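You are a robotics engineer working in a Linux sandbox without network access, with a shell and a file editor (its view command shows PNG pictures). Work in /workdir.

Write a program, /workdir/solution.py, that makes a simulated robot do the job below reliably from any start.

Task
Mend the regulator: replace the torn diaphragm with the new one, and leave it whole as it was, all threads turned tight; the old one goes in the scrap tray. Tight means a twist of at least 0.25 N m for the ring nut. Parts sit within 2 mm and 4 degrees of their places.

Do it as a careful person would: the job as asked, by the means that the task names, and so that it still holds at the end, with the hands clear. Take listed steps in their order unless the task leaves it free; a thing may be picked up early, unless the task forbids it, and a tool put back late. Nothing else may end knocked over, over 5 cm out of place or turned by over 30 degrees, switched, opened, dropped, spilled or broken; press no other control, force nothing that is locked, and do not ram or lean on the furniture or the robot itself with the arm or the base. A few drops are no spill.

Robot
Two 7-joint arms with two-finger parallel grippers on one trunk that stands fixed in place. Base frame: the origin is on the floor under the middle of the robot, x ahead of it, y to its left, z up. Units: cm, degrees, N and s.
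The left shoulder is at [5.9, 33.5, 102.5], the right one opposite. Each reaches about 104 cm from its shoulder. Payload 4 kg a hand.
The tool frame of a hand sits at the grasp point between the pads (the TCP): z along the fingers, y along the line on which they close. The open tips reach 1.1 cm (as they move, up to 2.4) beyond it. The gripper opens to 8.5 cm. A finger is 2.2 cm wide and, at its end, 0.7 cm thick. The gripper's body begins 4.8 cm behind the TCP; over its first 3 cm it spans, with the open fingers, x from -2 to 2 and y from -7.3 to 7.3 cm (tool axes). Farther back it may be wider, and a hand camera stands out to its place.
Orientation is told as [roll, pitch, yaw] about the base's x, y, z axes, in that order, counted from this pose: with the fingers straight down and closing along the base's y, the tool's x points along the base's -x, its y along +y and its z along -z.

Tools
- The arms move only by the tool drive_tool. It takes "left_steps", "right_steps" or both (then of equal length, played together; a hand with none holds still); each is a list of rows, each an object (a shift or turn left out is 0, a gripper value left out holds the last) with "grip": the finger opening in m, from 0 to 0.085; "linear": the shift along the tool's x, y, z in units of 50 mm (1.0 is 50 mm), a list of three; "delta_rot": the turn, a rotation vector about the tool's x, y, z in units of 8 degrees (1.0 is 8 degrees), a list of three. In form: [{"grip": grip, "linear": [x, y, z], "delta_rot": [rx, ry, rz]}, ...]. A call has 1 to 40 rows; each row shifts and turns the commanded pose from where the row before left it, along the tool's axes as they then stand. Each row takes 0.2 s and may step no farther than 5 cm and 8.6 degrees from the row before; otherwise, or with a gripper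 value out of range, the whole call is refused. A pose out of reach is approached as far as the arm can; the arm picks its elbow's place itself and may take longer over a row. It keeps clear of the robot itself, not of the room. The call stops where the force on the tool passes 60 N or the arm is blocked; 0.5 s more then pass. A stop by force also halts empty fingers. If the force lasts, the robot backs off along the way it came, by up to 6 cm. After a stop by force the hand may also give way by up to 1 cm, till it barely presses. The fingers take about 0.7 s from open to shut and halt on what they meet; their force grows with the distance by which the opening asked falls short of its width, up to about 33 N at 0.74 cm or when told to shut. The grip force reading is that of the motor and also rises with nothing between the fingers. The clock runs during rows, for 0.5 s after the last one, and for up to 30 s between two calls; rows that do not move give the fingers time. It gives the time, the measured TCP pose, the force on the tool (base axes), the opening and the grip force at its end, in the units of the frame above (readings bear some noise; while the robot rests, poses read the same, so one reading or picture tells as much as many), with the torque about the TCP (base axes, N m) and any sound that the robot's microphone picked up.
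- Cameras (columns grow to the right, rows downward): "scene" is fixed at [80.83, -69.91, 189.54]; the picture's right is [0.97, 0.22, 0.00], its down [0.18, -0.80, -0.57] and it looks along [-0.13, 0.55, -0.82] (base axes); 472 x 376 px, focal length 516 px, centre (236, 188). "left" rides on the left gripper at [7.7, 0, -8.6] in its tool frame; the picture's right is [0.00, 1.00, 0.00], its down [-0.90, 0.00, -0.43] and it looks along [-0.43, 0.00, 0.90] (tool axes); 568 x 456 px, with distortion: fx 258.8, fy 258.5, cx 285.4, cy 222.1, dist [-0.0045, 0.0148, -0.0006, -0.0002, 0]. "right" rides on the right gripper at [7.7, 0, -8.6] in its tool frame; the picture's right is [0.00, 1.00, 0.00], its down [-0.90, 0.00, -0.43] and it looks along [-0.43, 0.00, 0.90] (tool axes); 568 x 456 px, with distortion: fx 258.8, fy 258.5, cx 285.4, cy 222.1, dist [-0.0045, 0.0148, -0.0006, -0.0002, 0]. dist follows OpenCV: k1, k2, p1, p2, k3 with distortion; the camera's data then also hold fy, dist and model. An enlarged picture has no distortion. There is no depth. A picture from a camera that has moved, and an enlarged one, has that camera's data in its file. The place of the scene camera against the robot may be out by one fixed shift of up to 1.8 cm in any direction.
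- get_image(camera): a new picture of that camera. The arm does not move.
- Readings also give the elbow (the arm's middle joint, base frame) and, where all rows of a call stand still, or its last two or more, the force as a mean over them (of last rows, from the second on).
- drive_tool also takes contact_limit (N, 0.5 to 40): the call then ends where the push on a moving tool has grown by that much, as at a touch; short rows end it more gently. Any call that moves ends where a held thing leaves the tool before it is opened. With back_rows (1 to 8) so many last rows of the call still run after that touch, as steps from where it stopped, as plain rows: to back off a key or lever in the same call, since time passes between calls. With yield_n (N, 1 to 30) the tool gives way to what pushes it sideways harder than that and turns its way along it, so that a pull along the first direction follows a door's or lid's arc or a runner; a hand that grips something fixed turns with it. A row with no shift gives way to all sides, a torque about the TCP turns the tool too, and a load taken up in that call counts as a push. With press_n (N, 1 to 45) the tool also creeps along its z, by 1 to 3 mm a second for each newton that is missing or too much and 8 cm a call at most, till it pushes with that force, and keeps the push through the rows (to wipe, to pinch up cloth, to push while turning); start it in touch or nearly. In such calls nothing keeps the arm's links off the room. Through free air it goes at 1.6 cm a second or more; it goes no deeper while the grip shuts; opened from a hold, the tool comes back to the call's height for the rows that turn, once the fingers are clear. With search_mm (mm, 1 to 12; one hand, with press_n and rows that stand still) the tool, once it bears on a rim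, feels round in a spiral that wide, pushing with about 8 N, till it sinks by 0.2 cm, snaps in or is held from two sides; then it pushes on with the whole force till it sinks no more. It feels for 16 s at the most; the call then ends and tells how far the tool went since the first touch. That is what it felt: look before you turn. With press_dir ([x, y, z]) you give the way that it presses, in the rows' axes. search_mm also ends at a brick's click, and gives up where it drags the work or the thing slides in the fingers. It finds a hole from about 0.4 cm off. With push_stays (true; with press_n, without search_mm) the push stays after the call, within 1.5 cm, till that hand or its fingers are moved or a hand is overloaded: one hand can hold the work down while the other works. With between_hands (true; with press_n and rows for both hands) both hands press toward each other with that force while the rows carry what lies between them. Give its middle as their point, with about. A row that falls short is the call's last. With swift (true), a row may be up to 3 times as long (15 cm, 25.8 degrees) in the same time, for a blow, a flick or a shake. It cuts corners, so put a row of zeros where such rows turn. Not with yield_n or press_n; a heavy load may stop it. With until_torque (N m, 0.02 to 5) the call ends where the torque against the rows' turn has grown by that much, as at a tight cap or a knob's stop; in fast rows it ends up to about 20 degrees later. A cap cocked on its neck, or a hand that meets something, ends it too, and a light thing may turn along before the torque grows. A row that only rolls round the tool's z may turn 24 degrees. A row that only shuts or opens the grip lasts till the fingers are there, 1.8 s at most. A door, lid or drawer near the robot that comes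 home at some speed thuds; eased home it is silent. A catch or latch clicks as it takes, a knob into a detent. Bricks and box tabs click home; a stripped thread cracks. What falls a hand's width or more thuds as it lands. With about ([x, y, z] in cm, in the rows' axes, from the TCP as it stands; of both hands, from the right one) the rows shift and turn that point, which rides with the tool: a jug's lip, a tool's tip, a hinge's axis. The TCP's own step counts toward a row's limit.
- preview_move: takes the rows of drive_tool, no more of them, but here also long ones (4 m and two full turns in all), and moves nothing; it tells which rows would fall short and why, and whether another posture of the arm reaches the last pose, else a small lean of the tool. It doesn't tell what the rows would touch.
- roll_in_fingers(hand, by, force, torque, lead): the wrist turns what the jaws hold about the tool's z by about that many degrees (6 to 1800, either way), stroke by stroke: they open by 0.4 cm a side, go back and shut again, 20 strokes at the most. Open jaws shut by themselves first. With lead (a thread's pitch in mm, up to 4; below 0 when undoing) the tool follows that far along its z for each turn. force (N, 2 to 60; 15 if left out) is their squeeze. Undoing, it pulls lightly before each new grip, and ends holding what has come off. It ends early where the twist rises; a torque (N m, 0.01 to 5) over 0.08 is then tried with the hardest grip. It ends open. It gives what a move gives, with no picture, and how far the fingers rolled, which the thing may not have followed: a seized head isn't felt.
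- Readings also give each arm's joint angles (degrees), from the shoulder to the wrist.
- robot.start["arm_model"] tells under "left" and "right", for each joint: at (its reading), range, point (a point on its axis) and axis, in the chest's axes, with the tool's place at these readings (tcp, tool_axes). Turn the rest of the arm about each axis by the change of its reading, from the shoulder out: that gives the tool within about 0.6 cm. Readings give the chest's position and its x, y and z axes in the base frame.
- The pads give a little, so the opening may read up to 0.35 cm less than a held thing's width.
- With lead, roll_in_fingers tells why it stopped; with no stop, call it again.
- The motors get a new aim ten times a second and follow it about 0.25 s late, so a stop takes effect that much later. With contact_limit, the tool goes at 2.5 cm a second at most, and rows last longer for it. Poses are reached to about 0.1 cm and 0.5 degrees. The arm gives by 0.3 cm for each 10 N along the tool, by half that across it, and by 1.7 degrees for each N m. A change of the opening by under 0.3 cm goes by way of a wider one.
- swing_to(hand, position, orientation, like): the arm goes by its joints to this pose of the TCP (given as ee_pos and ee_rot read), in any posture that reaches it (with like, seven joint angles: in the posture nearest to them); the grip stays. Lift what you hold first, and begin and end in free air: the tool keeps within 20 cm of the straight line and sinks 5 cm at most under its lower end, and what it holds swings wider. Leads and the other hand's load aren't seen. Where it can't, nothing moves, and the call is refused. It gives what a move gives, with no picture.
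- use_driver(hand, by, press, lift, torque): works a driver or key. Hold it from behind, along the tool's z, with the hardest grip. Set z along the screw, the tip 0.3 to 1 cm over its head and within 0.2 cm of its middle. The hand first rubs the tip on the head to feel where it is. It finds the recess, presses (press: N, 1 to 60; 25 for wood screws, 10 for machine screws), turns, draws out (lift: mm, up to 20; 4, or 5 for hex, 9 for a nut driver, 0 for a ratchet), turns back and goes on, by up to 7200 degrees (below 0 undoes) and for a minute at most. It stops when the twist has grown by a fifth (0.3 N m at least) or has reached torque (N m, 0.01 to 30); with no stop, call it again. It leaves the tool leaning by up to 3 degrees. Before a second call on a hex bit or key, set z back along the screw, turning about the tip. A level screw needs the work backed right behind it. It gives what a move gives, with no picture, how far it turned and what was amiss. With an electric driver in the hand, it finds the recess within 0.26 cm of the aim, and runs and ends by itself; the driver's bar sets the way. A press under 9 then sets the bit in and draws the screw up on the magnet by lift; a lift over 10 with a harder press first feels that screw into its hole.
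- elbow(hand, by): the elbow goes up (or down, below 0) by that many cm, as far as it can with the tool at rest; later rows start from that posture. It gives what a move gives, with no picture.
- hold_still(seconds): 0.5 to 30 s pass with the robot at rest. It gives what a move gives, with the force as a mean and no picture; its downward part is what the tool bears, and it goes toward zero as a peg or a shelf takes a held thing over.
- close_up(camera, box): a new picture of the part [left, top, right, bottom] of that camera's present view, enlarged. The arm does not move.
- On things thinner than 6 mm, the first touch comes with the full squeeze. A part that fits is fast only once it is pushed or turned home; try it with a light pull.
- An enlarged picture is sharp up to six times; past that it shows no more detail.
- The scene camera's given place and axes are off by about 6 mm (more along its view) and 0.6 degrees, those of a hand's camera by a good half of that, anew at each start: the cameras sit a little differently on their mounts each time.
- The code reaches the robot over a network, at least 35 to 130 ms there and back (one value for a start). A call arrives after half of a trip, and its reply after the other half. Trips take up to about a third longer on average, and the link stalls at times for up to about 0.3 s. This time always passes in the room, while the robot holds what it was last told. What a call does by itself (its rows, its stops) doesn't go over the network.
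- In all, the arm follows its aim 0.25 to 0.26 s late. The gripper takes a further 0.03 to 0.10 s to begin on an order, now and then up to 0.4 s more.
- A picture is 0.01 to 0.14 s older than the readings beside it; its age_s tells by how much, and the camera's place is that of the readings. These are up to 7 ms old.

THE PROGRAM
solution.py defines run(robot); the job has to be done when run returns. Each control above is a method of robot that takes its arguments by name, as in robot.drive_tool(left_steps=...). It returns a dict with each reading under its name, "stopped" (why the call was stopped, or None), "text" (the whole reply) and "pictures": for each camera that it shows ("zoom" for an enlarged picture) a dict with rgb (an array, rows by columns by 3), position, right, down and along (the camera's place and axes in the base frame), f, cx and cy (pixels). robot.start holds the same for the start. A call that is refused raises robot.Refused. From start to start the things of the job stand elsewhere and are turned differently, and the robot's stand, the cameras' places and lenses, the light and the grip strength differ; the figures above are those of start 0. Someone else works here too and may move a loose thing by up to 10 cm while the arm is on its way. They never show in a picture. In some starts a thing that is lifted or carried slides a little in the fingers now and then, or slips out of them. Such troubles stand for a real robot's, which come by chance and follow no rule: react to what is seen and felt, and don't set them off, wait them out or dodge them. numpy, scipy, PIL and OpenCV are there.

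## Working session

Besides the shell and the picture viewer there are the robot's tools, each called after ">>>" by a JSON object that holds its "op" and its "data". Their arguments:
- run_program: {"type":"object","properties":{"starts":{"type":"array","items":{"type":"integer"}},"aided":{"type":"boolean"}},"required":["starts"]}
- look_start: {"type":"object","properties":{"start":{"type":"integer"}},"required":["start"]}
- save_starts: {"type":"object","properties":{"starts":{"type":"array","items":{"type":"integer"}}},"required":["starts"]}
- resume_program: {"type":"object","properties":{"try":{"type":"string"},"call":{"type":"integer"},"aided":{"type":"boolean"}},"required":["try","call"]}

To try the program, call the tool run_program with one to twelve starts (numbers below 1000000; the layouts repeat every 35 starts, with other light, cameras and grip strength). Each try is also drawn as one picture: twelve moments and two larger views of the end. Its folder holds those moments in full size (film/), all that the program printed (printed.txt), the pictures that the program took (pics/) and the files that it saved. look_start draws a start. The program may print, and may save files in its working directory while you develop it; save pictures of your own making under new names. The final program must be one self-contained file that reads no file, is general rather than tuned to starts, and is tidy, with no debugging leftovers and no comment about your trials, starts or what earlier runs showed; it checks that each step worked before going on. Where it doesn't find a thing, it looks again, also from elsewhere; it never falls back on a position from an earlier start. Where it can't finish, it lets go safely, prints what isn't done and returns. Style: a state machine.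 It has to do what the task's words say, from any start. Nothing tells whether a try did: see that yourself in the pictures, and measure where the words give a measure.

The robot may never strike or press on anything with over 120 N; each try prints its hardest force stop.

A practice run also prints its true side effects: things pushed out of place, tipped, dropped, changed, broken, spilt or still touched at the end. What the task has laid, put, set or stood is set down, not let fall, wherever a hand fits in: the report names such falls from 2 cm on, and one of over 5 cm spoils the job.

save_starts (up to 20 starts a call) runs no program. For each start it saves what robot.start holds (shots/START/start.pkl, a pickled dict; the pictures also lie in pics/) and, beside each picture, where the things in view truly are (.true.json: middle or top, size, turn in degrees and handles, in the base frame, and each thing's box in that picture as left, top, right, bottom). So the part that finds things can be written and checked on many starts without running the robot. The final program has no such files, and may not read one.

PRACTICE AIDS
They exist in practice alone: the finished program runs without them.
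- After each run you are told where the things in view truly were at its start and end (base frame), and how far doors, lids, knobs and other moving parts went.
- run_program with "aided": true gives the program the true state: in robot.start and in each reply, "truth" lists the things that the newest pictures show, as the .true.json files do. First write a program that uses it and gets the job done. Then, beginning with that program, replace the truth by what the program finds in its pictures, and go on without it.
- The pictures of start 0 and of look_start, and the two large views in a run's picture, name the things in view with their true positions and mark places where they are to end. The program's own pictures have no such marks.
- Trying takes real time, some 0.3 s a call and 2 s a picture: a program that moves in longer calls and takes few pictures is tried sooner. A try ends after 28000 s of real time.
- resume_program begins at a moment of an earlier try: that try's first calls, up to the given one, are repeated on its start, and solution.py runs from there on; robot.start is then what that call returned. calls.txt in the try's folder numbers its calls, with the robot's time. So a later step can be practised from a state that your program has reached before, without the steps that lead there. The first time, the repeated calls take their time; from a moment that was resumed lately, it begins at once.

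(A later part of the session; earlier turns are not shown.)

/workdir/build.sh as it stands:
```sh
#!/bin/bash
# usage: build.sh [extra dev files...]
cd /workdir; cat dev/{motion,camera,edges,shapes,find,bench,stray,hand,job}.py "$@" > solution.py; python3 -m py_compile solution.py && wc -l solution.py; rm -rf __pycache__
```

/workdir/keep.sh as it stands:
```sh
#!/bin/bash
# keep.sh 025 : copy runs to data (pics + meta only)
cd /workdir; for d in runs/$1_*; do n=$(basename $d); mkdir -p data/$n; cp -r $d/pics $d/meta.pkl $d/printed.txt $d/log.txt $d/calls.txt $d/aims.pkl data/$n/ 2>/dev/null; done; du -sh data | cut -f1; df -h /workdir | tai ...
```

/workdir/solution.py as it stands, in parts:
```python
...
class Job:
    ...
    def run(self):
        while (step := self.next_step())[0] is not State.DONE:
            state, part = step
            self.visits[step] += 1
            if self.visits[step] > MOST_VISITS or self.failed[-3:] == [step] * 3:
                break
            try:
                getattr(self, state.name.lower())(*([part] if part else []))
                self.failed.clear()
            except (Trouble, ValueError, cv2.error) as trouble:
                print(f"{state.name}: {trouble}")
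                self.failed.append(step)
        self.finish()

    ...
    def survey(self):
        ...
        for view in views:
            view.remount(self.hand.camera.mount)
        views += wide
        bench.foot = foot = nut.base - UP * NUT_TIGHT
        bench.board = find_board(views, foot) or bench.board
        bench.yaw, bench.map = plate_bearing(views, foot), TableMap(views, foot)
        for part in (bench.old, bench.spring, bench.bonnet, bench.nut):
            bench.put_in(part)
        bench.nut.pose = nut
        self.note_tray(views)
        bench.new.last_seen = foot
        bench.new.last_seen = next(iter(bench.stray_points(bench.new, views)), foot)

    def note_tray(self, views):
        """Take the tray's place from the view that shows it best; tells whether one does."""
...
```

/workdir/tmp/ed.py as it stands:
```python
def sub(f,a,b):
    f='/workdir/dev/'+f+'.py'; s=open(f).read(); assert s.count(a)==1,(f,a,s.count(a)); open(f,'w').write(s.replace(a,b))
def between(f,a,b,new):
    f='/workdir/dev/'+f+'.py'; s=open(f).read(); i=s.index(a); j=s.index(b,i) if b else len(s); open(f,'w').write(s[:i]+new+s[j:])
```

```bash
cd /workdir && grep -A45 "FIT spring" runs/047_start123/log.txt | cut -c1-200 | head -70
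```

```text
333 FIT spring
    fit#40 spring 1 q 0.84 d [ 0.04 -0.02  0.  ] tilt 0.0 err [-0.02 -0.05 -0.02] 
    drop left [64.35  4.94 80.08] slant 0 lean 0 twist 131
   ! 363.2 ['heard: thud', 'stopped in row 8 (left hand): the held thing left the tool; the commanded pose is now the measured one']
FIT: the spring is not in the fingers
367 SEARCH spring
  LOCATE#45 spring at [64.98 20.57 74.48] -> (array([64.87, 20.74, 74.87]), 'tilt 90') true ([65.0, 20.7, 75.0], 90) 1.0s
390 LAY_ASIDE spring
    drop left [52.35  6.94 73.98] slant 120 lean 30 twist -46
    lower 0.00
418 SEARCH spring
  LOCATE#50 spring at [52.27  6.72 74.48] -> (array([52.21,  6.62, 74.87]), 'tilt 90') true ([52.3, 6.6, 75.0], 90) 1.2s
439 LAY_ASIDE spring
    drop left [68.35 21.94 73.98] slant 50 lean 50 twist -35
    lower 0.02
    fit#51 spring 1 q 0.82 d [-0.11  0.06  0.  ] tilt 0.0 err [-0.05  0.07 -0.02] 
469 FIT spring
    fit#52 spring 1 q 0.86 d [ 0.02 -0.07  0.  ] tilt 0.0 err [-0.03  0.   -0.02] 
    drop left [64.35  4.94 80.08] slant 40 lean 40 twist -19
    lower -0.01
    fit#53 spring 1 q 0.75 d [-0.07 -0.05  0.  ] tilt 0.0 err [-0.02 -0.01 -0.02] 
496 FIT bonnet
    fit#54 bonnet 1 q 0.82 d [-0.03  0.02  0.  ] tilt 0.0 err [-0.06 -0.02 -0.02] 
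    fit#55 bonnet 1 q 0.73 d [ 0.03  0.04 -0.09] tilt 0.0 err [ 0.   -0.03 -0.12] 
    drop left [64.35  4.94 79.88] slant -0 lean 0 twist -124
    fit#56 bonnet 1 q 0.74 d [ 0.05  0.04 -0.12] tilt 0.1 err [ 0.03  0.07 -0.17] 
    lower 0.01
    fit#57 bonnet 1 q 0.79 d [-0.   -0.01  0.07] tilt 0.3 err [-0.05  0.03  0.05] 
521 ALIGN 
    slot 120.0 true -59.0
    slot 135.0 true -45.0
    fit#60 bonnet 1 q 0.83 d [ 0.03 -0.02  0.12] tilt 1.0 err [-0.02  0.01  0.09] 
539 FIT ring nut
    fit#61 ring nut 1 q 0.89 d [-0.04 -0.08  0.  ] tilt 0.0 err [-0.05 -0.06 -0.02] 
    fit#62 ring nut 1 q 0.84 d [-0.02 -0.01 -0.14] tilt 0.0 err [-0.    0.03 -0.16] 
    drop left [64.35  4.94 79.98] slant 0 lean 0 twist -79
    fit#63 ring nut 1 q 0.83 d [-0.03 -0.03 -0.13] tilt 0.0 err [ 0.   -0.04 -0.08] 
    lower 0.07
    fit#64 ring nut 1 q 0.84 d [-0.   -0.02  0.1 ] tilt 0.3 err [0.05 0.02 0.08] 
564 TIGHTEN 
    roll -280 -> -280 [-0.03  0.03 -0.02] 32.0
    roll -280 -> -280 [-0.01 -0.07 -0.03] 31.7
    roll -280 -> -280 [0.57 0.24 0.  ] 31.4
    roll -280 -> -251 [-0.02  0.   -0.16] 31.8
    roll -15 -> -15 [-0.37 -0.32  0.27] 30.7
    roll -280 -> -1 [-0.11  0.09 -0.34] 32.1
    roll -15 -> -15 [-0.01 -0.26  0.46] 31.4
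    fit#65 ring nut 1 q 0.87 d [-0.01  0.01  0.03] tilt 0.0 err [0.04 0.04 0.01] 
652 CHECK 
    fit#67 torn diaphragm 1 q 1.00 d [0.07 0.02 0.  ] tilt 0.0 err [ 0.04 -0.06 -0.02] 
657 DONE 
The regulator is mended.
cpu 36
```

```bash
cd /workdir && cat tmp/t31.py; ls data/047_start118 | head -20; ls data/047_start118/pics | head -40
```

```text
exec(open('/workdir/dev/off.py').read())
M=load(sys.argv[1]); ims=[]
for i in map(int,sys.argv[2:]):
    m=M[i-1]; im=rgb(m)[:,:,::-1].copy(); cv2.putText(im,f'{i} {m["tag"]}',(3,18),0,.6,(0,0,255),1); ims.append(cv2.resize(im,(426,342),interpolation=cv2.INTER_AREA)); print(i,m['tag'],m['now']['t'],{k:v['centre'] for k,v in m['T'].items()})
sheet(ims,3)
aims.pkl
calls.txt
log.txt
meta.pkl
pics
printed.txt
000_left.json
000_left.png
000_right.json
000_right.png
000_scene.json
000_scene.png
001_scene.json
001_scene.png
006_left.json
006_left.png
008_left.json
008_left.png
012_zoom.json
012_zoom.png
013_left.json
013_left.png
017_zoom.json
017_zoom.png
020_zoom.json
020_zoom.png
021_left.json
021_left.png
025_zoom.json
025_zoom.png
028_zoom.json
028_zoom.png
032_zoom.json
032_zoom.png
033_left.json
033_left.png
037_zoom.json
037_zoom.png
041_left.json
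041_left.png
043_left.json
043_left.png
047_zoom.json
047_zoom.png
051_zoom.json
051_zoom.png
```

```bash
cd /workdir && export OMP_NUM_THREADS=1 && python3 tmp/t31.py 047_start118 4 6 7 9 10 12 13 19 20 | cut -c1-60
```

```text
4 SURVEY  15.8 {'diaphragm': [67.9, 16.2, 75.1], 'bonnet': [
6 SURVEY  19.6 {'diaphragm': [67.9, 16.2, 75.1], 'bonnet': [
7 SURVEY  23.9 {'diaphragm': [67.9, 16.2, 75.1], 'bonnet': [
9 SURVEY  29.6 {'diaphragm': [67.9, 16.2, 75.1], 'bonnet': [
10 SURVEY  32.9 {'diaphragm': [67.9, 16.2, 75.1], 'bonnet': 
12 SURVEY  36.5 {'diaphragm': [67.9, 16.2, 75.1], 'bonnet': 
13 SURVEY  39.7 {'diaphragm': [67.9, 16.2, 75.1], 'bonnet': 
19 UNSCREW  69.5 {'diaphragm': [67.9, 16.2, 75.1], 'bonnet':
20 LAY_ASIDE ring nut 170.5 {'diaphragm': [67.9, 16.2, 75.1]
```

View /workdir/tmp/a.png

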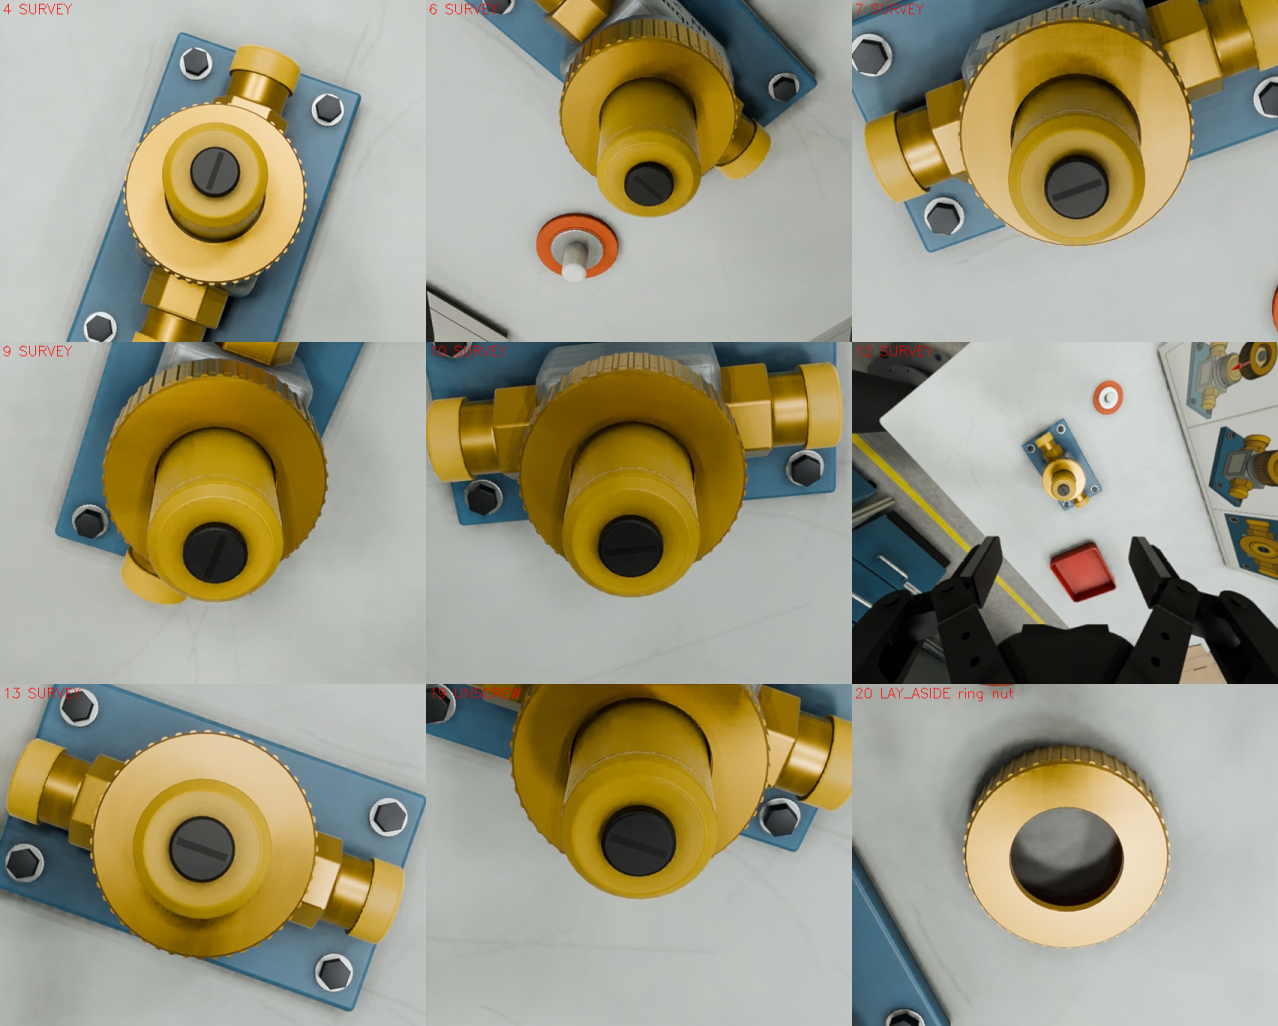

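>>> {"op": "run_program", "data": {"starts": [141,142,143,144,145,146,147,148,149,150,151,152], "aided": true}}

```text
start 141: the program ran to its end; ended at 450 s after 252 calls; force stops 0; side effects: none; picture: runs/048_start141/film.png
truly, at the start (base frame, cm): diaphragm middle [61.1, 32.2, 75.1], turned -88.0 degrees; bonnet middle [47.0, 44.0, 82.3], turned 0.0 degrees; ring nut middle [47.0, 44.0, 80.2], turned 0.0 degrees; scrap tray top [70.6, 49.5, 74.4], turned 21.0 degrees; regulator leaflet middle [62.0, 72.3, 87.3], turned 14.0 degrees; scrap tray middle [70.6, 49.5, 75.2], turned 21.0 degrees
truly, at the end (base frame, cm): bonnet middle [47.0, 44.0, 82.3], turned 2.0 degrees; ring nut middle [47.0, 44.0, 80.2], turned -171.0 degrees; torn diaphragm middle [70.4, 49.3, 75.5], turned 0.0 degrees; scrap tray top [70.6, 49.5, 74.4], turned 21.0 degrees
truly, parts that move: brown kit box inner wall turns from 90 (shut) to 0 (open) degrees: 0 at the start, 0 to 0 on the way, 0 at the end; brown kit box left front ear turns from 90 (shut) to 0 (open) degrees: -0 at the start, -0 to -0 on the way, -0 at the end; brown kit box front wall turns from 90 (shut) to 0 (open) degrees: -0 at the start, -0 to -0 on the way, -0 at the end
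The regulator is mended.

start 142: the program ran to its end; ended at 553 s after 320 calls; force stops 0; side effects: none; picture: runs/048_start142/film.png
truly, at the start (base frame, cm): diaphragm middle [67.4, -20.6, 75.1], turned 65.0 degrees; bonnet middle [57.3, -2.1, 82.3], turned -45.0 degrees; ring nut middle [57.3, -2.1, 80.2], turned -45.0 degrees; scrap tray top [88.1, -20.4, 74.4], turned -30.0 degrees
truly, at the end (base frame, cm): diaphragm middle [57.3, -2.1, 80.7], turned 60.0 degrees; bonnet middle [57.3, -2.1, 82.3], turned -44.0 degrees; ring nut middle [57.3, -2.1, 80.2], turned -27.0 degrees; torn diaphragm middle [88.1, -20.3, 75.5], turned -60.0 degrees; scrap tray top [88.1, -20.4, 74.4], turned -30.0 degrees
truly, parts that move: brown kit box inner wall turns from 90 (shut) to 0 (open) degrees: 0 at the start, 0 to 0 on the way, 0 at the end; brown kit box wall top turns from 90 (shut) to 0 (open) degrees: -0 at the start, -0 to -0 on the way, -0 at the end; brown kit box right front ear turns from 90 (shut) to 0 (open) degrees: -0 at the start, -0 to -0 on the way, -0 at the end; brown kit box front wall turns from 90 (shut) to 0 (open) degrees: -0 at the start, -0 to -0 on the way, -0 at the end; brown kit box left front ear turns from 90 (shut) to 0 (open) degrees: -0 at the start, -0 to -0 on the way, -0 at the end
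LAY_ASIDE: the ring nut is not in the fingers
FIT: the new diaphragm is not in the fingers
The regulator is mended.

start 143: the program ran to its end; ended at 583 s after 338 calls; force stops 0; side effects: none; picture: runs/048_start143/film.png
truly, at the start (base frame, cm): diaphragm middle [59.1, 16.6, 75.1], turned -38.0 degrees; bonnet middle [64.3, 4.9, 82.3], turned -45.0 degrees; ring nut middle [64.3, 4.9, 80.2], turned -45.0 degrees; scrap tray top [75.5, -19.1, 74.4], turned 47.0 degrees
truly, at the end (base frame, cm): bonnet middle [64.4, 5.0, 82.3], turned -45.0 degrees; ring nut middle [64.3, 4.9, 80.2], turned -38.0 degrees; torn diaphragm middle [75.4, -19.0, 75.5], turned -45.0 degrees; scrap tray top [75.6, -19.1, 74.4], turned 47.0 degrees
truly, parts that move: brown kit box inner wall turns from 90 (shut) to 0 (open) degrees: 0 at the start, 0 to 0 on the way, 0 at the end; brown kit box wall top turns from 90 (shut) to 0 (open) degrees: -0 at the start, -0 to -0 on the way, -0 at the end; brown kit box right front ear turns from 90 (shut) to 0 (open) degrees: -0 at the start, -0 to -0 on the way, -0 at the end; brown kit box front wall turns from 90 (shut) to 0 (open) degrees: -0 at the start, -0 to -0 on the way, -0 at the end
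LAY_ASIDE: the ring nut is not in the fingers
LAY_ASIDE: the bonnet is not in the fingers
FIT: the new diaphragm is not in the fingers
The regulator is mended.

start 144: the program ran to its end; ended at 550 s after 304 calls; force stops 0; side effects: none; picture: runs/048_start144/film.png
truly, at the start (base frame, cm): diaphragm middle [66.2, -6.8, 75.1], turned 107.0 degrees; bonnet middle [64.3, 4.9, 82.3], turned -45.0 degrees; ring nut middle [64.3, 4.9, 80.2], turned -45.0 degrees; scrap tray top [74.7, -15.3, 74.4], turned -42.0 degrees
truly, at the end (base frame, cm): bonnet middle [64.4, 5.0, 82.3], turned -45.0 degrees; ring nut middle [64.3, 4.9, 80.2], turned 172.0 degrees; torn diaphragm middle [74.8, -15.3, 75.5], turned -45.0 degrees; scrap tray top [74.7, -15.3, 74.4], turned -42.0 degrees
truly, parts that move: brown kit box inner wall turns from 90 (shut) to 0 (open) degrees: 0 at the start, 0 to 0 on the way, 0 at the end
The regulator is mended.

start 145: the program ran to its end; ended at 542 s after 300 calls; force stops 0; side effects: none; picture: runs/048_start145/film.png
truly, at the start (base frame, cm): diaphragm middle [71.0, -20.5, 75.1], turned -146.0 degrees; bonnet middle [64.3, 5.0, 82.3], turned -45.0 degrees; ring nut middle [64.3, 5.0, 80.2], turned -45.0 degrees; scrap tray top [77.6, -7.6, 74.4], turned -44.0 degrees
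truly, at the end (base frame, cm): bonnet middle [64.3, 4.9, 82.3], turned -46.0 degrees; ring nut middle [64.3, 5.0, 80.2], turned -24.0 degrees; torn diaphragm middle [77.7, -7.7, 75.5], turned -45.0 degrees; scrap tray top [77.7, -7.6, 74.4], turned -43.0 degrees
truly, parts that move: brown kit box inner wall turns from 90 (shut) to 0 (open) degrees: 0 at the start, 0 to 0 on the way, 0 at the end; brown kit box right front ear turns from 90 (shut) to 0 (open) degrees: -0 at the start, -0 to -0 on the way, -0 at the end; brown kit box wall top turns from 90 (shut) to 0 (open) degrees: -0 at the start, -0 to -0 on the way, -0 at the end
The regulator is mended.

start 146: the program ran to its end; ended at 535 s after 311 calls; force stops 0; side effects: none; picture: runs/048_start146/film.png
truly, at the start (base frame, cm): diaphragm middle [67.0, -15.9, 75.1], turned -137.0 degrees; bonnet middle [64.3, 4.9, 82.3], turned -45.0 degrees; ring nut middle [64.3, 4.9, 80.2], turned -45.0 degrees; scrap tray top [84.7, -8.9, 74.4], turned -98.0 degrees
truly, at the end (base frame, cm): bonnet middle [64.3, 4.9, 82.3], turned -44.0 degrees; ring nut middle [64.3, 4.9, 80.2], turned -23.0 degrees; torn diaphragm middle [84.8, -8.8, 75.5], turned -45.0 degrees; scrap tray top [84.8, -8.9, 74.4], turned -98.0 degrees
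truly, parts that move: brown kit box inner wall turns from 90 (shut) to 0 (open) degrees: 0 at the start, 0 to 0 on the way, 0 at the end; brown kit box wall top turns from 90 (shut) to 0 (open) degrees: -0 at the start, -0 to -0 on the way, -0 at the end; brown kit box left front ear turns from 90 (shut) to 0 (open) degrees: -0 at the start, -0 to -0 on the way, -0 at the end; brown kit box front wall turns from 90 (shut) to 0 (open) degrees: -0 at the start, -0 to -0 on the way, -0 at the end
FIT: the new diaphragm is not in the fingers
The regulator is mended.

start 147: the program ran to its end; ended at 549 s after 313 calls; force stops 0; side effects: none; picture: runs/048_start147/film.png
truly, at the start (base frame, cm): diaphragm middle [55.6, -9.5, 75.1], turned 0.0 degrees; bonnet middle [60.8, 1.4, 82.3], turned -45.0 degrees; ring nut middle [60.8, 1.4, 80.2], turned -45.0 degrees; scrap tray top [70.8, -15.8, 74.4], turned -51.0 degrees; scrap tray middle [70.8, -15.8, 75.2], turned -51.0 degrees
truly, at the end (base frame, cm): bonnet middle [60.8, 1.5, 82.3], turned -45.0 degrees; ring nut middle [60.8, 1.4, 80.2], turned -161.0 degrees; torn diaphragm middle [70.8, -15.7, 75.5], turned -45.0 degrees; scrap tray top [70.9, -15.8, 74.4], turned -51.0 degrees
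truly, parts that move: brown kit box inner wall turns from 90 (shut) to 0 (open) degrees: 0 at the start, 0 to 0 on the way, 0 at the end
FIT: the bonnet is not where it was
The regulator is mended.

start 148: the program ran to its end; ended at 540 s after 311 calls; force stops 0; side effects: none; picture: runs/048_start148/film.png
truly, at the start (base frame, cm): diaphragm middle [69.0, -19.0, 75.1], turned -146.0 degrees; bonnet middle [64.3, 5.0, 82.3], turned -45.0 degrees; ring nut middle [64.3, 5.0, 80.2], turned -45.0 degrees; scrap tray top [77.4, -4.8, 74.4], turned -132.0 degrees
truly, at the end (base frame, cm): bonnet middle [64.3, 5.0, 82.3], turned -44.0 degrees; ring nut middle [64.3, 5.0, 80.2], turned -23.0 degrees; torn diaphragm middle [77.5, -4.8, 75.5], turned -45.0 degrees; scrap tray top [77.4, -4.8, 74.4], turned -132.0 degrees
truly, parts that move: brown kit box inner wall turns from 90 (shut) to 0 (open) degrees: 0 at the start, 0 to 0 on the way, 0 at the end; brown kit box right front ear turns from 90 (shut) to 0 (open) degrees: -0 at the start, -0 to -0 on the way, -0 at the end
FIT: the spring is not where it was
The regulator is mended.

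start 149: the program ran to its end; ended at 498 s after 298 calls; force stops 0; side effects: none; picture: runs/048_start149/film.png
truly, at the start (base frame, cm): diaphragm middle [71.8, 1.0, 75.1], turned -152.0 degrees; bonnet middle [60.8, 1.4, 82.3], turned -45.0 degrees; ring nut middle [60.8, 1.4, 80.2], turned -45.0 degrees; scrap tray top [74.7, -13.7, 74.4], turned 108.0 degrees; scrap tray middle [74.7, -13.7, 75.2], turned 108.0 degrees
truly, at the end (base frame, cm): bonnet middle [60.8, 1.4, 82.3], turned -45.0 degrees; ring nut middle [60.8, 1.4, 80.2], turned -19.0 degrees; torn diaphragm middle [74.6, -13.7, 75.5], turned -45.0 degrees; scrap tray top [74.7, -13.7, 74.4], turned 108.0 degrees
truly, parts that move: brown kit box inner wall turns from 90 (shut) to 0 (open) degrees: 0 at the start, 0 to 0 on the way, 0 at the end
The regulator is mended.

start 150: the program ran to its end; ended at 510 s after 289 calls; force stops 0; side effects: none; picture: runs/048_start150/film.png
truly, at the start (base frame, cm): diaphragm middle [56.7, -1.3, 75.1], turned 156.0 degrees; bonnet middle [64.3, 5.0, 82.3], turned -45.0 degrees; ring nut middle [64.3, 5.0, 80.2], turned -45.0 degrees; scrap tray top [75.5, -20.5, 74.4], turned -82.0 degrees; scrap tray middle [75.5, -20.5, 75.2], turned -82.0 degrees
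truly, at the end (base frame, cm): bonnet middle [64.3, 4.9, 82.3], turned -45.0 degrees; ring nut middle [64.3, 5.0, 80.2], turned -23.0 degrees; torn diaphragm middle [75.5, -20.7, 75.5], turned -45.0 degrees; scrap tray top [75.5, -20.5, 74.4], turned -82.0 degrees
truly, parts that move: brown kit box inner wall turns from 90 (shut) to 0 (open) degrees: 0 at the start, 0 to 0 on the way, 0 at the end; brown kit box wall top turns from 90 (shut) to 0 (open) degrees: -0 at the start, -0 to -0 on the way, -0 at the end; brown kit box right front ear turns from 90 (shut) to 0 (open) degrees: -0 at the start, -0 to -0 on the way, -0 at the end; brown kit box front wall turns from 90 (shut) to 0 (open) degrees: -0 at the start, -0 to -0 on the way, -0 at the end
The regulator is mended.

start 151: the program ran to its end; ended at 510 s after 287 calls; force stops 0; side effects: none; picture: runs/048_start151/film.png
truly, at the start (base frame, cm): diaphragm middle [57.6, -10.3, 75.1], turned 19.0 degrees; bonnet middle [60.8, 1.4, 82.3], turned -45.0 degrees; ring nut middle [60.8, 1.4, 80.2], turned -45.0 degrees; scrap tray top [76.1, -17.0, 74.4], turned -84.0 degrees; scrap tray middle [76.1, -17.0, 75.2], turned -84.0 degrees
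truly, at the end (base frame, cm): bonnet middle [60.8, 1.5, 82.3], turned -44.0 degrees; ring nut middle [60.8, 1.4, 80.2], turned -20.0 degrees; torn diaphragm middle [75.8, -17.1, 75.5], turned -45.0 degrees; scrap tray top [76.1, -17.1, 74.4], turned -84.0 degrees
truly, parts that move: brown kit box inner wall turns from 90 (shut) to 0 (open) degrees: 0 at the start, 0 to 0 on the way, 0 at the end; brown kit box front wall turns from 90 (shut) to 0 (open) degrees: -0 at the start, -0 to -0 on the way, -0 at the end; brown kit box right front ear turns from 90 (shut) to 0 (open) degrees: -0 at the start, -0 to -0 on the way, -0 at the end
The regulator is mended.

start 152: the program ran to its end; ended at 505 s after 299 calls; force stops 0; side effects: none; picture: runs/048_start152/film.png
truly, at the start (base frame, cm): diaphragm middle [84.3, -7.6, 75.1], turned 163.0 degrees; bonnet middle [64.3, 5.0, 82.3], turned -45.0 degrees; ring nut middle [64.3, 5.0, 80.2], turned -45.0 degrees; scrap tray top [61.2, -6.6, 74.4], turned 152.0 degrees; scrap tray middle [61.2, -6.6, 75.2], turned 152.0 degrees
truly, at the end (base frame, cm): bonnet middle [64.4, 5.0, 82.3], turned -44.0 degrees; ring nut middle [64.3, 5.0, 80.2], turned -38.0 degrees; torn diaphragm middle [61.2, -6.8, 75.5], turned -45.0 degrees; scrap tray top [61.2, -6.6, 74.4], turned 152.0 degrees
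truly, parts that move: brown kit box inner wall turns from 90 (shut) to 0 (open) degrees: 0 at the start, 0 to 0 on the way, 0 at the end; brown kit box front wall turns from 90 (shut) to 0 (open) degrees: -0 at the start, -0 to -0 on the way, -0 at the end; brown kit box wall top turns from 90 (shut) to 0 (open) degrees: -0 at the start, -0 to -0 on the way, -0 at the end; brown kit box left front ear turns from 90 (shut) to 0 (open) degrees: -0 at the start, -0 to -0 on the way, -0 at the end; brown kit box right front ear turns from 90 (shut) to 0 (open) degrees: -0 at the start, -0 to -0 on the way, -0 at the end
The regulator is mended.
```

```bash
cd /workdir && ./keep.sh 048 && for s in 142 143 146; do echo == $s; grep -B9 -A22 "FIT: the new" runs/048_start$s/log.txt | cut -c1-200; done; grep -H "slot" runs/048_start141/log.txt; grep -i "force stop\|hardest" -r runs/048_start141/*.txt | head
```

```text
2.1G
/dev/vda        252G  8.3G   73G  11% /
== 142
    lower 0.03
    fit#36 spring 1 q 0.68 d [-0.05  0.07  0.  ] tilt 0.0 err [-0.04  0.02  0.07] 
272 SCRAP 
    drop right [ 88.49 -20.55  74.47] slant 25 lean 25 twist 6
    drop right [ 88.07 -20.38  74.47] slant 25 lean 25 twist 6
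    lower -0.08
    fit#38 torn diaphragm 1 q 0.87 d [-0.02 -0.03  0.  ] tilt 0.0 err [-0.03 -0.05  0.07] 
310 FIT new diaphragm
    fit#39 diaphragm 1 q 0.94 d [0.02 0.01 0.  ] tilt 0.0 err [0.03 0.03 0.07] 
FIT: the new diaphragm is not in the fingers
321 SEARCH new diaphragm
    fit#44 diaphragm 3 q 0.88 d [-0.  0.  0.] tilt 0.5 err [-0.03  0.03  0.07] 
    fit#44 diaphragm 1 q 0.94 d [ 0.01 -0.    0.  ] tilt 0.5 err [-0.02  0.02  0.07] 
    fit#44 diaphragm 1 q 0.82 d [-0.  0.  0.] tilt 0.5 err [-0.04  0.03  0.07] 
    fit#44 diaphragm 1 q 0.89 d [-0.  0. -0.] tilt 0.5 err [-0.03  0.03  0.07] 
    fit#44 diaphragm 3 q 0.81 d [-0.01  0.   -0.01] tilt 178.8 err [-0.03  0.02  0.41] 
    fit#44 diaphragm 1 q 0.75 d [ 0.01 -0.   -0.  ] tilt 178.8 err [-0.03  0.02  0.41] 
    fit#44 diaphragm 1 q 0.96 d [-0.  0.  0.] tilt 178.8 err [-0.04  0.02  0.42] 
    fit#44 diaphragm 1 q 0.75 d [-0.  0. -0.] tilt 178.8 err [-0.03  0.03  0.41] 
    fit#44 diaphragm 3 q 0.22 d [ 0.03  0.01 -0.54] tilt 140.2 err [-0.43 -0.05  1.35] 
    fit#44 diaphragm 3 q 0.21 d [ 0.24  0.06 -1.02] tilt 39.9 err [0.05 0.06 0.65] 
  LOCATE#44 new diaphragm at [ 63.77 -26.12  74.57] -> (array([ 63.68, -26.38,  75.17]), 'tilt 1') true ([63.7, -26.4, 75.1], 0) 3.9s
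342 FIT new diaphragm
    fit#45 diaphragm 1 q 0.94 d [ 0.04 -0.01  0.  ] tilt 0.0 err [0.02 0.01 0.07] 
    fit#46 diaphragm 1 q 0.78 d [-0.03 -0.   -0.08] tilt 0.0 err [-0.01 -0.04 -0.01] 
    drop right [57.29 -2.11 79.57] slant -0 lean 0 twist -31
    fit#47 diaphragm 1 q 0.65 d [-0.06  0.   -0.09] tilt 0.0 err [-0.03  0.01  0.  ] 
    lower 0.67
    fit#48 diaphragm 1 q 0.83 d [ 0.07 -0.    0.1 ] tilt 0.1 err [0.04 0.06 0.15] 
    fit#49 diaphragm 1 q 0.87 d [ 0.   -0.04 -0.02] tilt 0.3 err [-0.01  0.05  0.06] 
375 FIT spring
    fit#50 spring 1 q 0.69 d [ 0.09 -0.14  0.  ] tilt 0.0 err [ 0.04 -0.12  0.07] 
== 143
    lower 0.01
    fit#40 spring 1 q 0.74 d [-0.07 -0.04  0.  ] tilt 0.0 err [-0.09 -0.01  0.03] 
298 SCRAP 
    drop right [ 75.62 -19.32  74.43] slant 5 lean 5 twist 19
    drop right [ 75.39 -19.07  74.43] slant 5 lean 5 twist 18
    lower -0.04
    fit#42 torn diaphragm 1 q 0.96 d [-0.02 -0.01  0.  ] tilt 0.0 err [ 0.02 -0.04  0.03] 
321 FIT new diaphragm
    fit#43 diaphragm 1 q 0.94 d [0.01 0.02 0.  ] tilt 0.0 err [0.03 0.04 0.03] 
FIT: the new diaphragm is not in the fingers
333 SEARCH new diaphragm
    fit#48 diaphragm 3 q 0.85 d [-0.01  0.02 -0.08] tilt 0.4 err [-0.01 -0.03 -0.06] 
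    fit#48 diaphragm 1 q 0.84 d [0.01 0.01 0.01] tilt 0.4 err [-0.01 -0.03 -0.05] 
    fit#48 diaphragm 1 q 0.96 d [-0.02 -0.02  0.  ] tilt 0.4 err [-0.03 -0.06 -0.06] 
    fit#48 diaphragm 1 q 0.85 d [ 0.01  0.02 -0.01] tilt 0.4 err [-0.   -0.01 -0.07] 
    fit#48 diaphragm 3 q 0.81 d [-0.02  0.   -0.05] tilt 177.4 err [-0.02 -0.05  0.32] 
    fit#48 diaphragm 1 q 0.76 d [-0.  0.  0.] tilt 177.4 err [-0.03 -0.05  0.32] 
    fit#48 diaphragm 1 q 0.93 d [-0.01 -0.01  0.  ] tilt 177.4 err [-0.03 -0.06  0.32] 
    fit#48 diaphragm 1 q 0.75 d [ 0.01  0.01 -0.  ] tilt 177.4 err [-0.01 -0.04  0.32] 
    fit#48 diaphragm 3 q 0.18 d [ 0.01 -0.03 -0.59] tilt 139.3 err [-0.47 -0.01  1.25] 
    fit#48 diaphragm 3 q 0.16 d [ 0.27 -0.05 -1.  ] tilt 42.7 err [ 0.05 -0.08  0.62] 
  LOCATE#48 new diaphragm at [67.2  15.7  74.53] -> (array([67.38, 15.56, 75.04]), 'tilt 0') true ([67.4, 15.6, 75.1], 0) 2.9s
366 FIT new diaphragm
    fit#49 diaphragm 1 q 0.95 d [ 0.04 -0.02  0.  ] tilt 0.0 err [ 0.02 -0.06  0.03] 
    fit#50 diaphragm 1 q 0.93 d [-0.01  0.03 -0.01] tilt 0.0 err [ 0.01 -0.03  0.01] 
    drop left [64.36  4.97 79.53] slant 15 lean 15 twist -19
    fit#51 diaphragm 1 q 0.96 d [-0.    0.02  0.03] tilt 0.1 err [ 0.1  -0.03  0.06] 
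    lower 0.76
    fit#52 diaphragm 1 q 0.75 d [ 0.05 -0.05  0.19] tilt 0.0 err [ 0.05 -0.06  0.38] 
    fit#53 diaphragm 1 q 0.96 d [-0.02  0.01 -0.01] tilt 0.3 err [-0.06 -0.02  0.01] 
401 FIT spring
    fit#54 spring 1 q 0.73 d [-0.02  0.02  0.  ] tilt 0.0 err [-0.11  0.    0.03] 
== 146
    lower 0.04
    fit#32 spring 1 q 0.68 d [0.01 0.02 0.  ] tilt 0.0 err [ 0.03  0.04 -0.04] 
260 SCRAP 
    drop left [84.48 -9.14 74.36] slant 35 lean 35 twist -2
    drop left [84.77 -8.84 74.36] slant 35 lean 35 twist -2
    lower -0.05
    fit#34 torn diaphragm 1 q 0.91 d [0.04 0.01 0.  ] tilt 0.0 err [ 0.05  0.01 -0.04] 
287 FIT new diaphragm
    fit#35 diaphragm 1 q 0.99 d [ 0.04 -0.02  0.  ] tilt 0.0 err [ 0.03 -0.01 -0.04] 
FIT: the new diaphragm is not in the fingers
298 SEARCH new diaphragm
    fit#40 diaphragm 3 q 0.92 d [ 0.   -0.01  0.02] tilt 0.4 err [ 0.02  0.02 -0.02] 
    fit#40 diaphragm 1 q 0.92 d [0.01 0.02 0.  ] tilt 0.4 err [ 0.03  0.05 -0.02] 
    fit#40 diaphragm 1 q 0.99 d [-0.01  0.    0.  ] tilt 0.4 err [ 0.    0.03 -0.02] 
    fit#40 diaphragm 1 q 0.98 d [ 0.   -0.01 -0.  ] tilt 0.4 err [ 0.02  0.01 -0.03] 
    fit#40 diaphragm 3 q 0.83 d [-0.02 -0.01  0.05] tilt 174.3 err [0.   0.02 0.35] 
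    fit#40 diaphragm 1 q 0.91 d [ 0.01  0.01 -0.  ] tilt 174.3 err [0.01 0.03 0.35] 
    fit#40 diaphragm 1 q 0.90 d [-0.01  0.    0.  ] tilt 174.3 err [-0.01  0.02  0.35] 
    fit#40 diaphragm 1 q 0.87 d [-0.   -0.02 -0.  ] tilt 174.3 err [-0.    0.01  0.35] 
    fit#40 diaphragm 3 q 0.24 d [ 0.04 -0.04 -0.21] tilt 137.4 err [-0.36 -0.34  1.57] 
    fit#40 diaphragm 3 q 0.24 d [ 0.24  0.16 -0.58] tilt 45.3 err [0.07 0.01 0.97] 
  LOCATE#40 new diaphragm at [ 72.84 -12.17  74.46] -> (array([ 72.91, -12.17,  75.08]), 'tilt 0') true ([72.9, -12.2, 75.1], 0) 3.5s
324 FIT new diaphragm
    fit#41 diaphragm 1 q 0.87 d [ 0.02 -0.    0.  ] tilt 0.0 err [ 0.03  0.02 -0.04] 
    fit#42 diaphragm 1 q 0.82 d [0.06 0.01 0.11] tilt 0.0 err [0.1  0.02 0.07] 
    drop right [64.37  4.96 79.46] slant 5 lean 5 twist -18
    fit#43 diaphragm 1 q 0.75 d [0.04 0.   0.08] tilt 0.6 err [0.01 0.01 0.09] 
    lower 0.72
    fit#44 diaphragm 1 q 0.79 d [0.07 0.01 0.14] tilt 0.5 err [ 0.05 -0.04  0.14] 
    fit#45 diaphragm 1 q 0.89 d [-0.01 -0.04  0.14] tilt 0.3 err [-0.04  0.02  0.09] 
353 FIT spring
    fit#46 spring 1 q 0.71 d [ 0.02 -0.    0.  ] tilt 0.0 err [ 0.05  0.04 -0.04] 
runs/048_start141/log.txt:    slot 0.0 true 0.0
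runs/048_start141/log.txt:    slot 1.0 true 1.0
```

```bash
cd /workdir && cat > tmp/e.py <<'E'
from ed import *
sub('job','''            except (Trouble, ValueError, cv2.error) as trouble:
''','''            except Exception as trouble:  # a fit that breaks down is a failed step as well
''')
sub('job','''        bench.nut.pose = nut
        self.note_tray(views)
        bench.new.last_seen = foot
''','''        bench.nut.pose, bench.new.last_seen = nut, foot
        self.note_tray(views)
''')
E
cd tmp && python3 e.py && cd .. && ./build.sh && awk 'length>100{print FNR": "length": "$0}' solution.py; cp solution.py tmp/final_a.py; grep -n -i "truth\|open(\|pickle\|debug\|start [0-9]" solution.py
```

```text
2244 solution.py
```

>>> {"op": "run_program", "data": {"starts": [20,21,22,23,24,25,26,27,28,29]}}

```text
start 20: the program ran to its end; ended at 516 s after 289 calls; force stops 0; side effects: none; picture: runs/049_start20/film.png
truly, at the start (base frame, cm): diaphragm middle [58.2, -9.4, 75.1], turned 41.0 degrees; bonnet middle [64.3, 5.0, 82.3], turned -45.0 degrees; ring nut middle [64.3, 5.0, 80.2], turned -45.0 degrees; scrap tray top [88.9, -18.5, 74.4], turned -35.0 degrees
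truly, at the end (base frame, cm): bonnet middle [64.3, 5.0, 82.3], turned -44.0 degrees; ring nut middle [64.3, 5.0, 80.2], turned -23.0 degrees; torn diaphragm middle [88.8, -18.5, 75.5], turned -45.0 degrees; scrap tray top [88.9, -18.5, 74.4], turned -35.0 degrees
truly, parts that move: brown kit box inner wall turns from 90 (shut) to 0 (open) degrees: 0 at the start, 0 to 0 on the way, 0 at the end; brown kit box wall top turns from 90 (shut) to 0 (open) degrees: -0 at the start, -0 to -0 on the way, -0 at the end; brown kit box front wall turns from 90 (shut) to 0 (open) degrees: -0 at the start, -0 to -0 on the way, -0 at the end; brown kit box left front ear turns from 90 (shut) to 0 (open) degrees: -0 at the start, -0 to -0 on the way, -0 at the end; brown kit box left side turns from 90 (shut) to 0 (open) degrees: 0 at the start, 0 to 0 on the way, 0 at the end
The regulator is mended.

start 21: the program ran to its end; ended at 510 s after 286 calls; force stops 0; side effects: none; picture: runs/049_start21/film.png
truly, at the start (base frame, cm): diaphragm middle [69.2, -8.5, 75.1], turned 58.0 degrees; bonnet middle [64.3, 5.0, 82.3], turned -45.0 degrees; ring nut middle [64.3, 5.0, 80.2], turned -45.0 degrees; scrap tray top [82.7, -22.3, 74.4], turned -53.0 degrees
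truly, at the end (base frame, cm): bonnet middle [64.4, 5.0, 82.3], turned -45.0 degrees; ring nut middle [64.3, 5.0, 80.2], turned 129.0 degrees; torn diaphragm middle [82.7, -22.2, 75.5], turned -45.0 degrees; scrap tray top [82.7, -22.3, 74.4], turned -53.0 degrees
truly, parts that move: brown kit box inner wall turns from 90 (shut) to 0 (open) degrees: 0 at the start, 0 to 0 on the way, 0 at the end; brown kit box wall top turns from 90 (shut) to 0 (open) degrees: -0 at the start, -0 to -0 on the way, -0 at the end; brown kit box front wall turns from 90 (shut) to 0 (open) degrees: -0 at the start, -0 to -0 on the way, -0 at the end; brown kit box left front ear turns from 90 (shut) to 0 (open) degrees: -0 at the start, -0 to -0 on the way, -0 at the end
The regulator is mended.

start 22: the program ran to its end; ended at 510 s after 295 calls; force stops 0; side effects: none; picture: runs/049_start22/film.png
truly, at the start (base frame, cm): diaphragm middle [71.8, 0.2, 75.1], turned -125.0 degrees; bonnet middle [60.8, 1.4, 82.3], turned -45.0 degrees; ring nut middle [60.8, 1.4, 80.2], turned -45.0 degrees; scrap tray top [76.4, -15.1, 74.4], turned -76.0 degrees; scrap tray middle [76.4, -15.1, 75.2], turned -76.0 degrees
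truly, at the end (base frame, cm): bonnet middle [60.8, 1.4, 82.3], turned -46.0 degrees; ring nut middle [60.8, 1.4, 80.2], turned 155.0 degrees; torn diaphragm middle [76.3, -15.2, 75.5], turned -45.0 degrees; scrap tray top [76.4, -15.1, 74.4], turned -76.0 degrees
truly, parts that move: brown kit box inner wall turns from 90 (shut) to 0 (open) degrees: 0 at the start, 0 to 0 on the way, 0 at the end; brown kit box wall top turns from 90 (shut) to 0 (open) degrees: -0 at the start, -0 to -0 on the way, -0 at the end; brown kit box front wall turns from 90 (shut) to 0 (open) degrees: -0 at the start, -0 to -0 on the way, -0 at the end
The regulator is mended.

start 23: the program ran to its end; ended at 550 s after 316 calls; force stops 0; side effects: none; picture: runs/049_start23/film.png
truly, at the start (base frame, cm): diaphragm middle [69.9, -18.8, 75.1], turned 47.0 degrees; bonnet middle [64.3, 5.0, 82.3], turned -45.0 degrees; ring nut middle [64.3, 5.0, 80.2], turned -45.0 degrees; scrap tray top [82.6, -14.5, 74.4], turned -9.0 degrees; scrap tray middle [82.6, -14.5, 75.2], turned -9.0 degrees
truly, at the end (base frame, cm): bonnet middle [64.3, 5.0, 82.3], turned -45.0 degrees; ring nut middle [64.3, 5.0, 80.2], turned -17.0 degrees; torn diaphragm middle [82.5, -14.5, 75.5], turned -45.0 degrees; scrap tray top [82.6, -14.4, 74.4], turned -9.0 degrees
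truly, parts that move: brown kit box inner wall turns from 90 (shut) to 0 (open) degrees: 0 at the start, 0 to 0 on the way, 0 at the end; brown kit box right front ear turns from 90 (shut) to 0 (open) degrees: -0 at the start, -0 to -0 on the way, -0 at the end; brown kit box front wall turns from 90 (shut) to 0 (open) degrees: -0 at the start, -0 to -0 on the way, -0 at the end; brown kit box left front ear turns from 90 (shut) to 0 (open) degrees: -0 at the start, -0 to -0 on the way, -0 at the end
FIT: the spring is not where it was
The regulator is mended.

start 24: the program ran to its end; ended at 606 s after 349 calls; force stops 0; side effects: none; picture: runs/049_start24/film.png
truly, at the start (base frame, cm): diaphragm middle [65.3, -10.6, 75.1], turned -57.0 degrees; bonnet middle [64.3, 5.0, 82.3], turned -45.0 degrees; ring nut middle [64.3, 5.0, 80.2], turned -45.0 degrees; scrap tray top [77.7, -23.4, 74.4], turned 131.0 degrees; scrap tray middle [77.7, -23.4, 75.2], turned 131.0 degrees
truly, at the end (base frame, cm): bonnet middle [64.3, 5.0, 82.3], turned -45.0 degrees; ring nut middle [64.3, 5.0, 80.2], turned -32.0 degrees; torn diaphragm middle [77.6, -23.3, 75.5], turned -45.0 degrees; scrap tray top [77.7, -23.4, 74.4], turned 131.0 degrees
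truly, parts that move: brown kit box inner wall turns from 90 (shut) to 0 (open) degrees: 0 at the start, 0 to 0 on the way, 0 at the end; brown kit box right front ear turns from 90 (shut) to 0 (open) degrees: -0 at the start, -0 to -0 on the way, -0 at the end; brown kit box front wall turns from 90 (shut) to 0 (open) degrees: -0 at the start, -0 to -0 on the way, -0 at the end; brown kit box left front ear turns from 90 (shut) to 0 (open) degrees: -0 at the start, -0 to -0 on the way, -0 at the end
FIT: the ring nut is not in the fingers
The regulator is mended.

start 25: the program ran to its end; ended at 445 s after 253 calls; force stops 0; side effects: none; picture: runs/049_start25/film.png
truly, at the start (base frame, cm): diaphragm middle [43.9, 28.2, 75.1], turned -1.0 degrees; bonnet middle [52.0, 44.0, 82.3], turned 0.0 degrees; ring nut middle [52.0, 44.0, 80.2], turned 0.0 degrees; scrap tray top [78.5, 45.1, 74.4], turned -109.0 degrees
truly, at the end (base frame, cm): bonnet middle [52.0, 44.0, 82.3], turned 1.0 degrees; ring nut middle [52.0, 44.0, 80.2], turned 172.0 degrees; torn diaphragm middle [78.6, 45.1, 75.5], turned 0.0 degrees; scrap tray top [78.5, 45.1, 74.4], turned -109.0 degrees
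truly, parts that move: brown kit box inner wall turns from 90 (shut) to 0 (open) degrees: 0 at the start, 0 to 0 on the way, 0 at the end
The regulator is mended.

start 26: the program ran to its end; ended at 505 s after 289 calls; force stops 0; side effects: none; picture: runs/049_start26/film.png
truly, at the start (base frame, cm): diaphragm middle [65.6, -14.1, 75.1], turned 31.0 degrees; bonnet middle [64.3, 5.0, 82.3], turned -45.0 degrees; ring nut middle [64.3, 5.0, 80.2], turned -45.0 degrees; scrap tray top [87.9, -23.8, 74.4], turned -20.0 degrees
truly, at the end (base frame, cm): bonnet middle [64.4, 5.0, 82.3], turned -46.0 degrees; ring nut middle [64.3, 5.0, 80.2], turned -45.0 degrees; torn diaphragm middle [88.0, -23.8, 75.5], turned -45.0 degrees; scrap tray top [88.0, -23.8, 74.4], turned -20.0 degrees
truly, parts that move: brown kit box inner wall turns from 90 (shut) to 0 (open) degrees: 0 at the start, 0 to 0 on the way, 0 at the end; brown kit box front wall turns from 90 (shut) to 0 (open) degrees: -0 at the start, -0 to -0 on the way, -0 at the end; brown kit box right front ear turns from 90 (shut) to 0 (open) degrees: -0 at the start, -0 to -0 on the way, -0 at the end; brown kit box right side turns from 90 (shut) to 0 (open) degrees: 0 at the start, 0 to 0 on the way, 0 at the end
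The regulator is mended.

start 27: the program ran to its end; ended at 514 s after 298 calls; force stops 0; side effects: none; picture: runs/049_start27/film.png
truly, at the start (base frame, cm): diaphragm middle [72.1, -6.2, 75.1], turned 165.0 degrees; bonnet middle [64.3, 4.9, 82.3], turned -45.0 degrees; ring nut middle [64.3, 4.9, 80.2], turned -45.0 degrees; scrap tray top [76.6, -21.9, 74.4], turned -64.0 degrees
truly, at the end (base frame, cm): bonnet middle [64.3, 4.9, 82.3], turned -46.0 degrees; ring nut middle [64.3, 4.9, 80.2], turned -24.0 degrees; torn diaphragm middle [76.4, -21.9, 75.5], turned -45.0 degrees; scrap tray top [76.6, -22.0, 74.4], turned -64.0 degrees
truly, parts that move: brown kit box inner wall turns from 90 (shut) to 0 (open) degrees: 0 at the start, 0 to 0 on the way, 0 at the end; brown kit box right front ear turns from 90 (shut) to 0 (open) degrees: -0 at the start, -0 to -0 on the way, -0 at the end; brown kit box front wall turns from 90 (shut) to 0 (open) degrees: -0 at the start, -0 to -0 on the way, -0 at the end
The regulator is mended.

start 28: the program ran to its end; ended at 620 s after 365 calls; force stops 0; side effects: none; picture: runs/049_start28/film.png
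truly, at the start (base frame, cm): diaphragm middle [72.2, -12.4, 75.1], turned 133.0 degrees; bonnet middle [64.3, 5.0, 82.3], turned -45.0 degrees; ring nut middle [64.3, 5.0, 80.2], turned -45.0 degrees; scrap tray top [87.4, -19.9, 74.4], turned -20.0 degrees
truly, at the end (base frame, cm): bonnet middle [64.3, 5.0, 82.3], turned -45.0 degrees; ring nut middle [64.3, 5.0, 80.2], turned -171.0 degrees; torn diaphragm middle [87.4, -19.8, 75.5], turned -45.0 degrees; scrap tray top [87.5, -19.9, 74.4], turned -20.0 degrees
truly, parts that move: brown kit box inner wall turns from 90 (shut) to 0 (open) degrees: 0 at the start, 0 to 0 on the way, 0 at the end; brown kit box wall top turns from 90 (shut) to 0 (open) degrees: -0 at the start, -0 to -0 on the way, -0 at the end; brown kit box front wall turns from 90 (shut) to 0 (open) degrees: -0 at the start, -0 to -0 on the way, -0 at the end; brown kit box right front ear turns from 90 (shut) to 0 (open) degrees: -0 at the start, -0 to -0 on the way, -0 at the end; brown kit box left front ear turns from 90 (shut) to 0 (open) degrees: -0 at the start, -0 to -0 on the way, -0 at the end
SCRAP: the torn diaphragm is not in the fingers
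FIT: the ring nut is not in the fingers
The regulator is mended.

start 29: the program ran to its end; ended at 514 s after 297 calls; force stops 0; side effects: none; picture: runs/049_start29/film.png
truly, at the start (base frame, cm): diaphragm middle [61.8, -15.4, 75.1], turned 160.0 degrees; bonnet middle [60.8, 1.4, 82.3], turned -45.0 degrees; ring nut middle [60.8, 1.4, 80.2], turned -45.0 degrees; scrap tray top [75.9, -20.1, 74.4], turned 153.0 degrees; scrap tray middle [75.9, -20.1, 75.2], turned 153.0 degrees
truly, at the end (base frame, cm): bonnet middle [60.8, 1.4, 82.3], turned 135.0 degrees; ring nut middle [60.8, 1.4, 80.2], turned -175.0 degrees; torn diaphragm middle [75.8, -20.0, 75.5], turned -45.0 degrees; scrap tray top [75.9, -20.1, 74.4], turned 153.0 degrees
truly, parts that move: brown kit box inner wall turns from 90 (shut) to 0 (open) degrees: 0 at the start, 0 to 0 on the way, 0 at the end; brown kit box wall top turns from 90 (shut) to 0 (open) degrees: -0 at the start, -0 to -0 on the way, -0 at the end; brown kit box front wall turns from 90 (shut) to 0 (open) degrees: -0 at the start, -0 to -0 on the way, -0 at the end; brown kit box right front ear turns from 90 (shut) to 0 (open) degrees: -0 at the start, -0 to -0 on the way, -0 at the end
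The regulator is mended.
```

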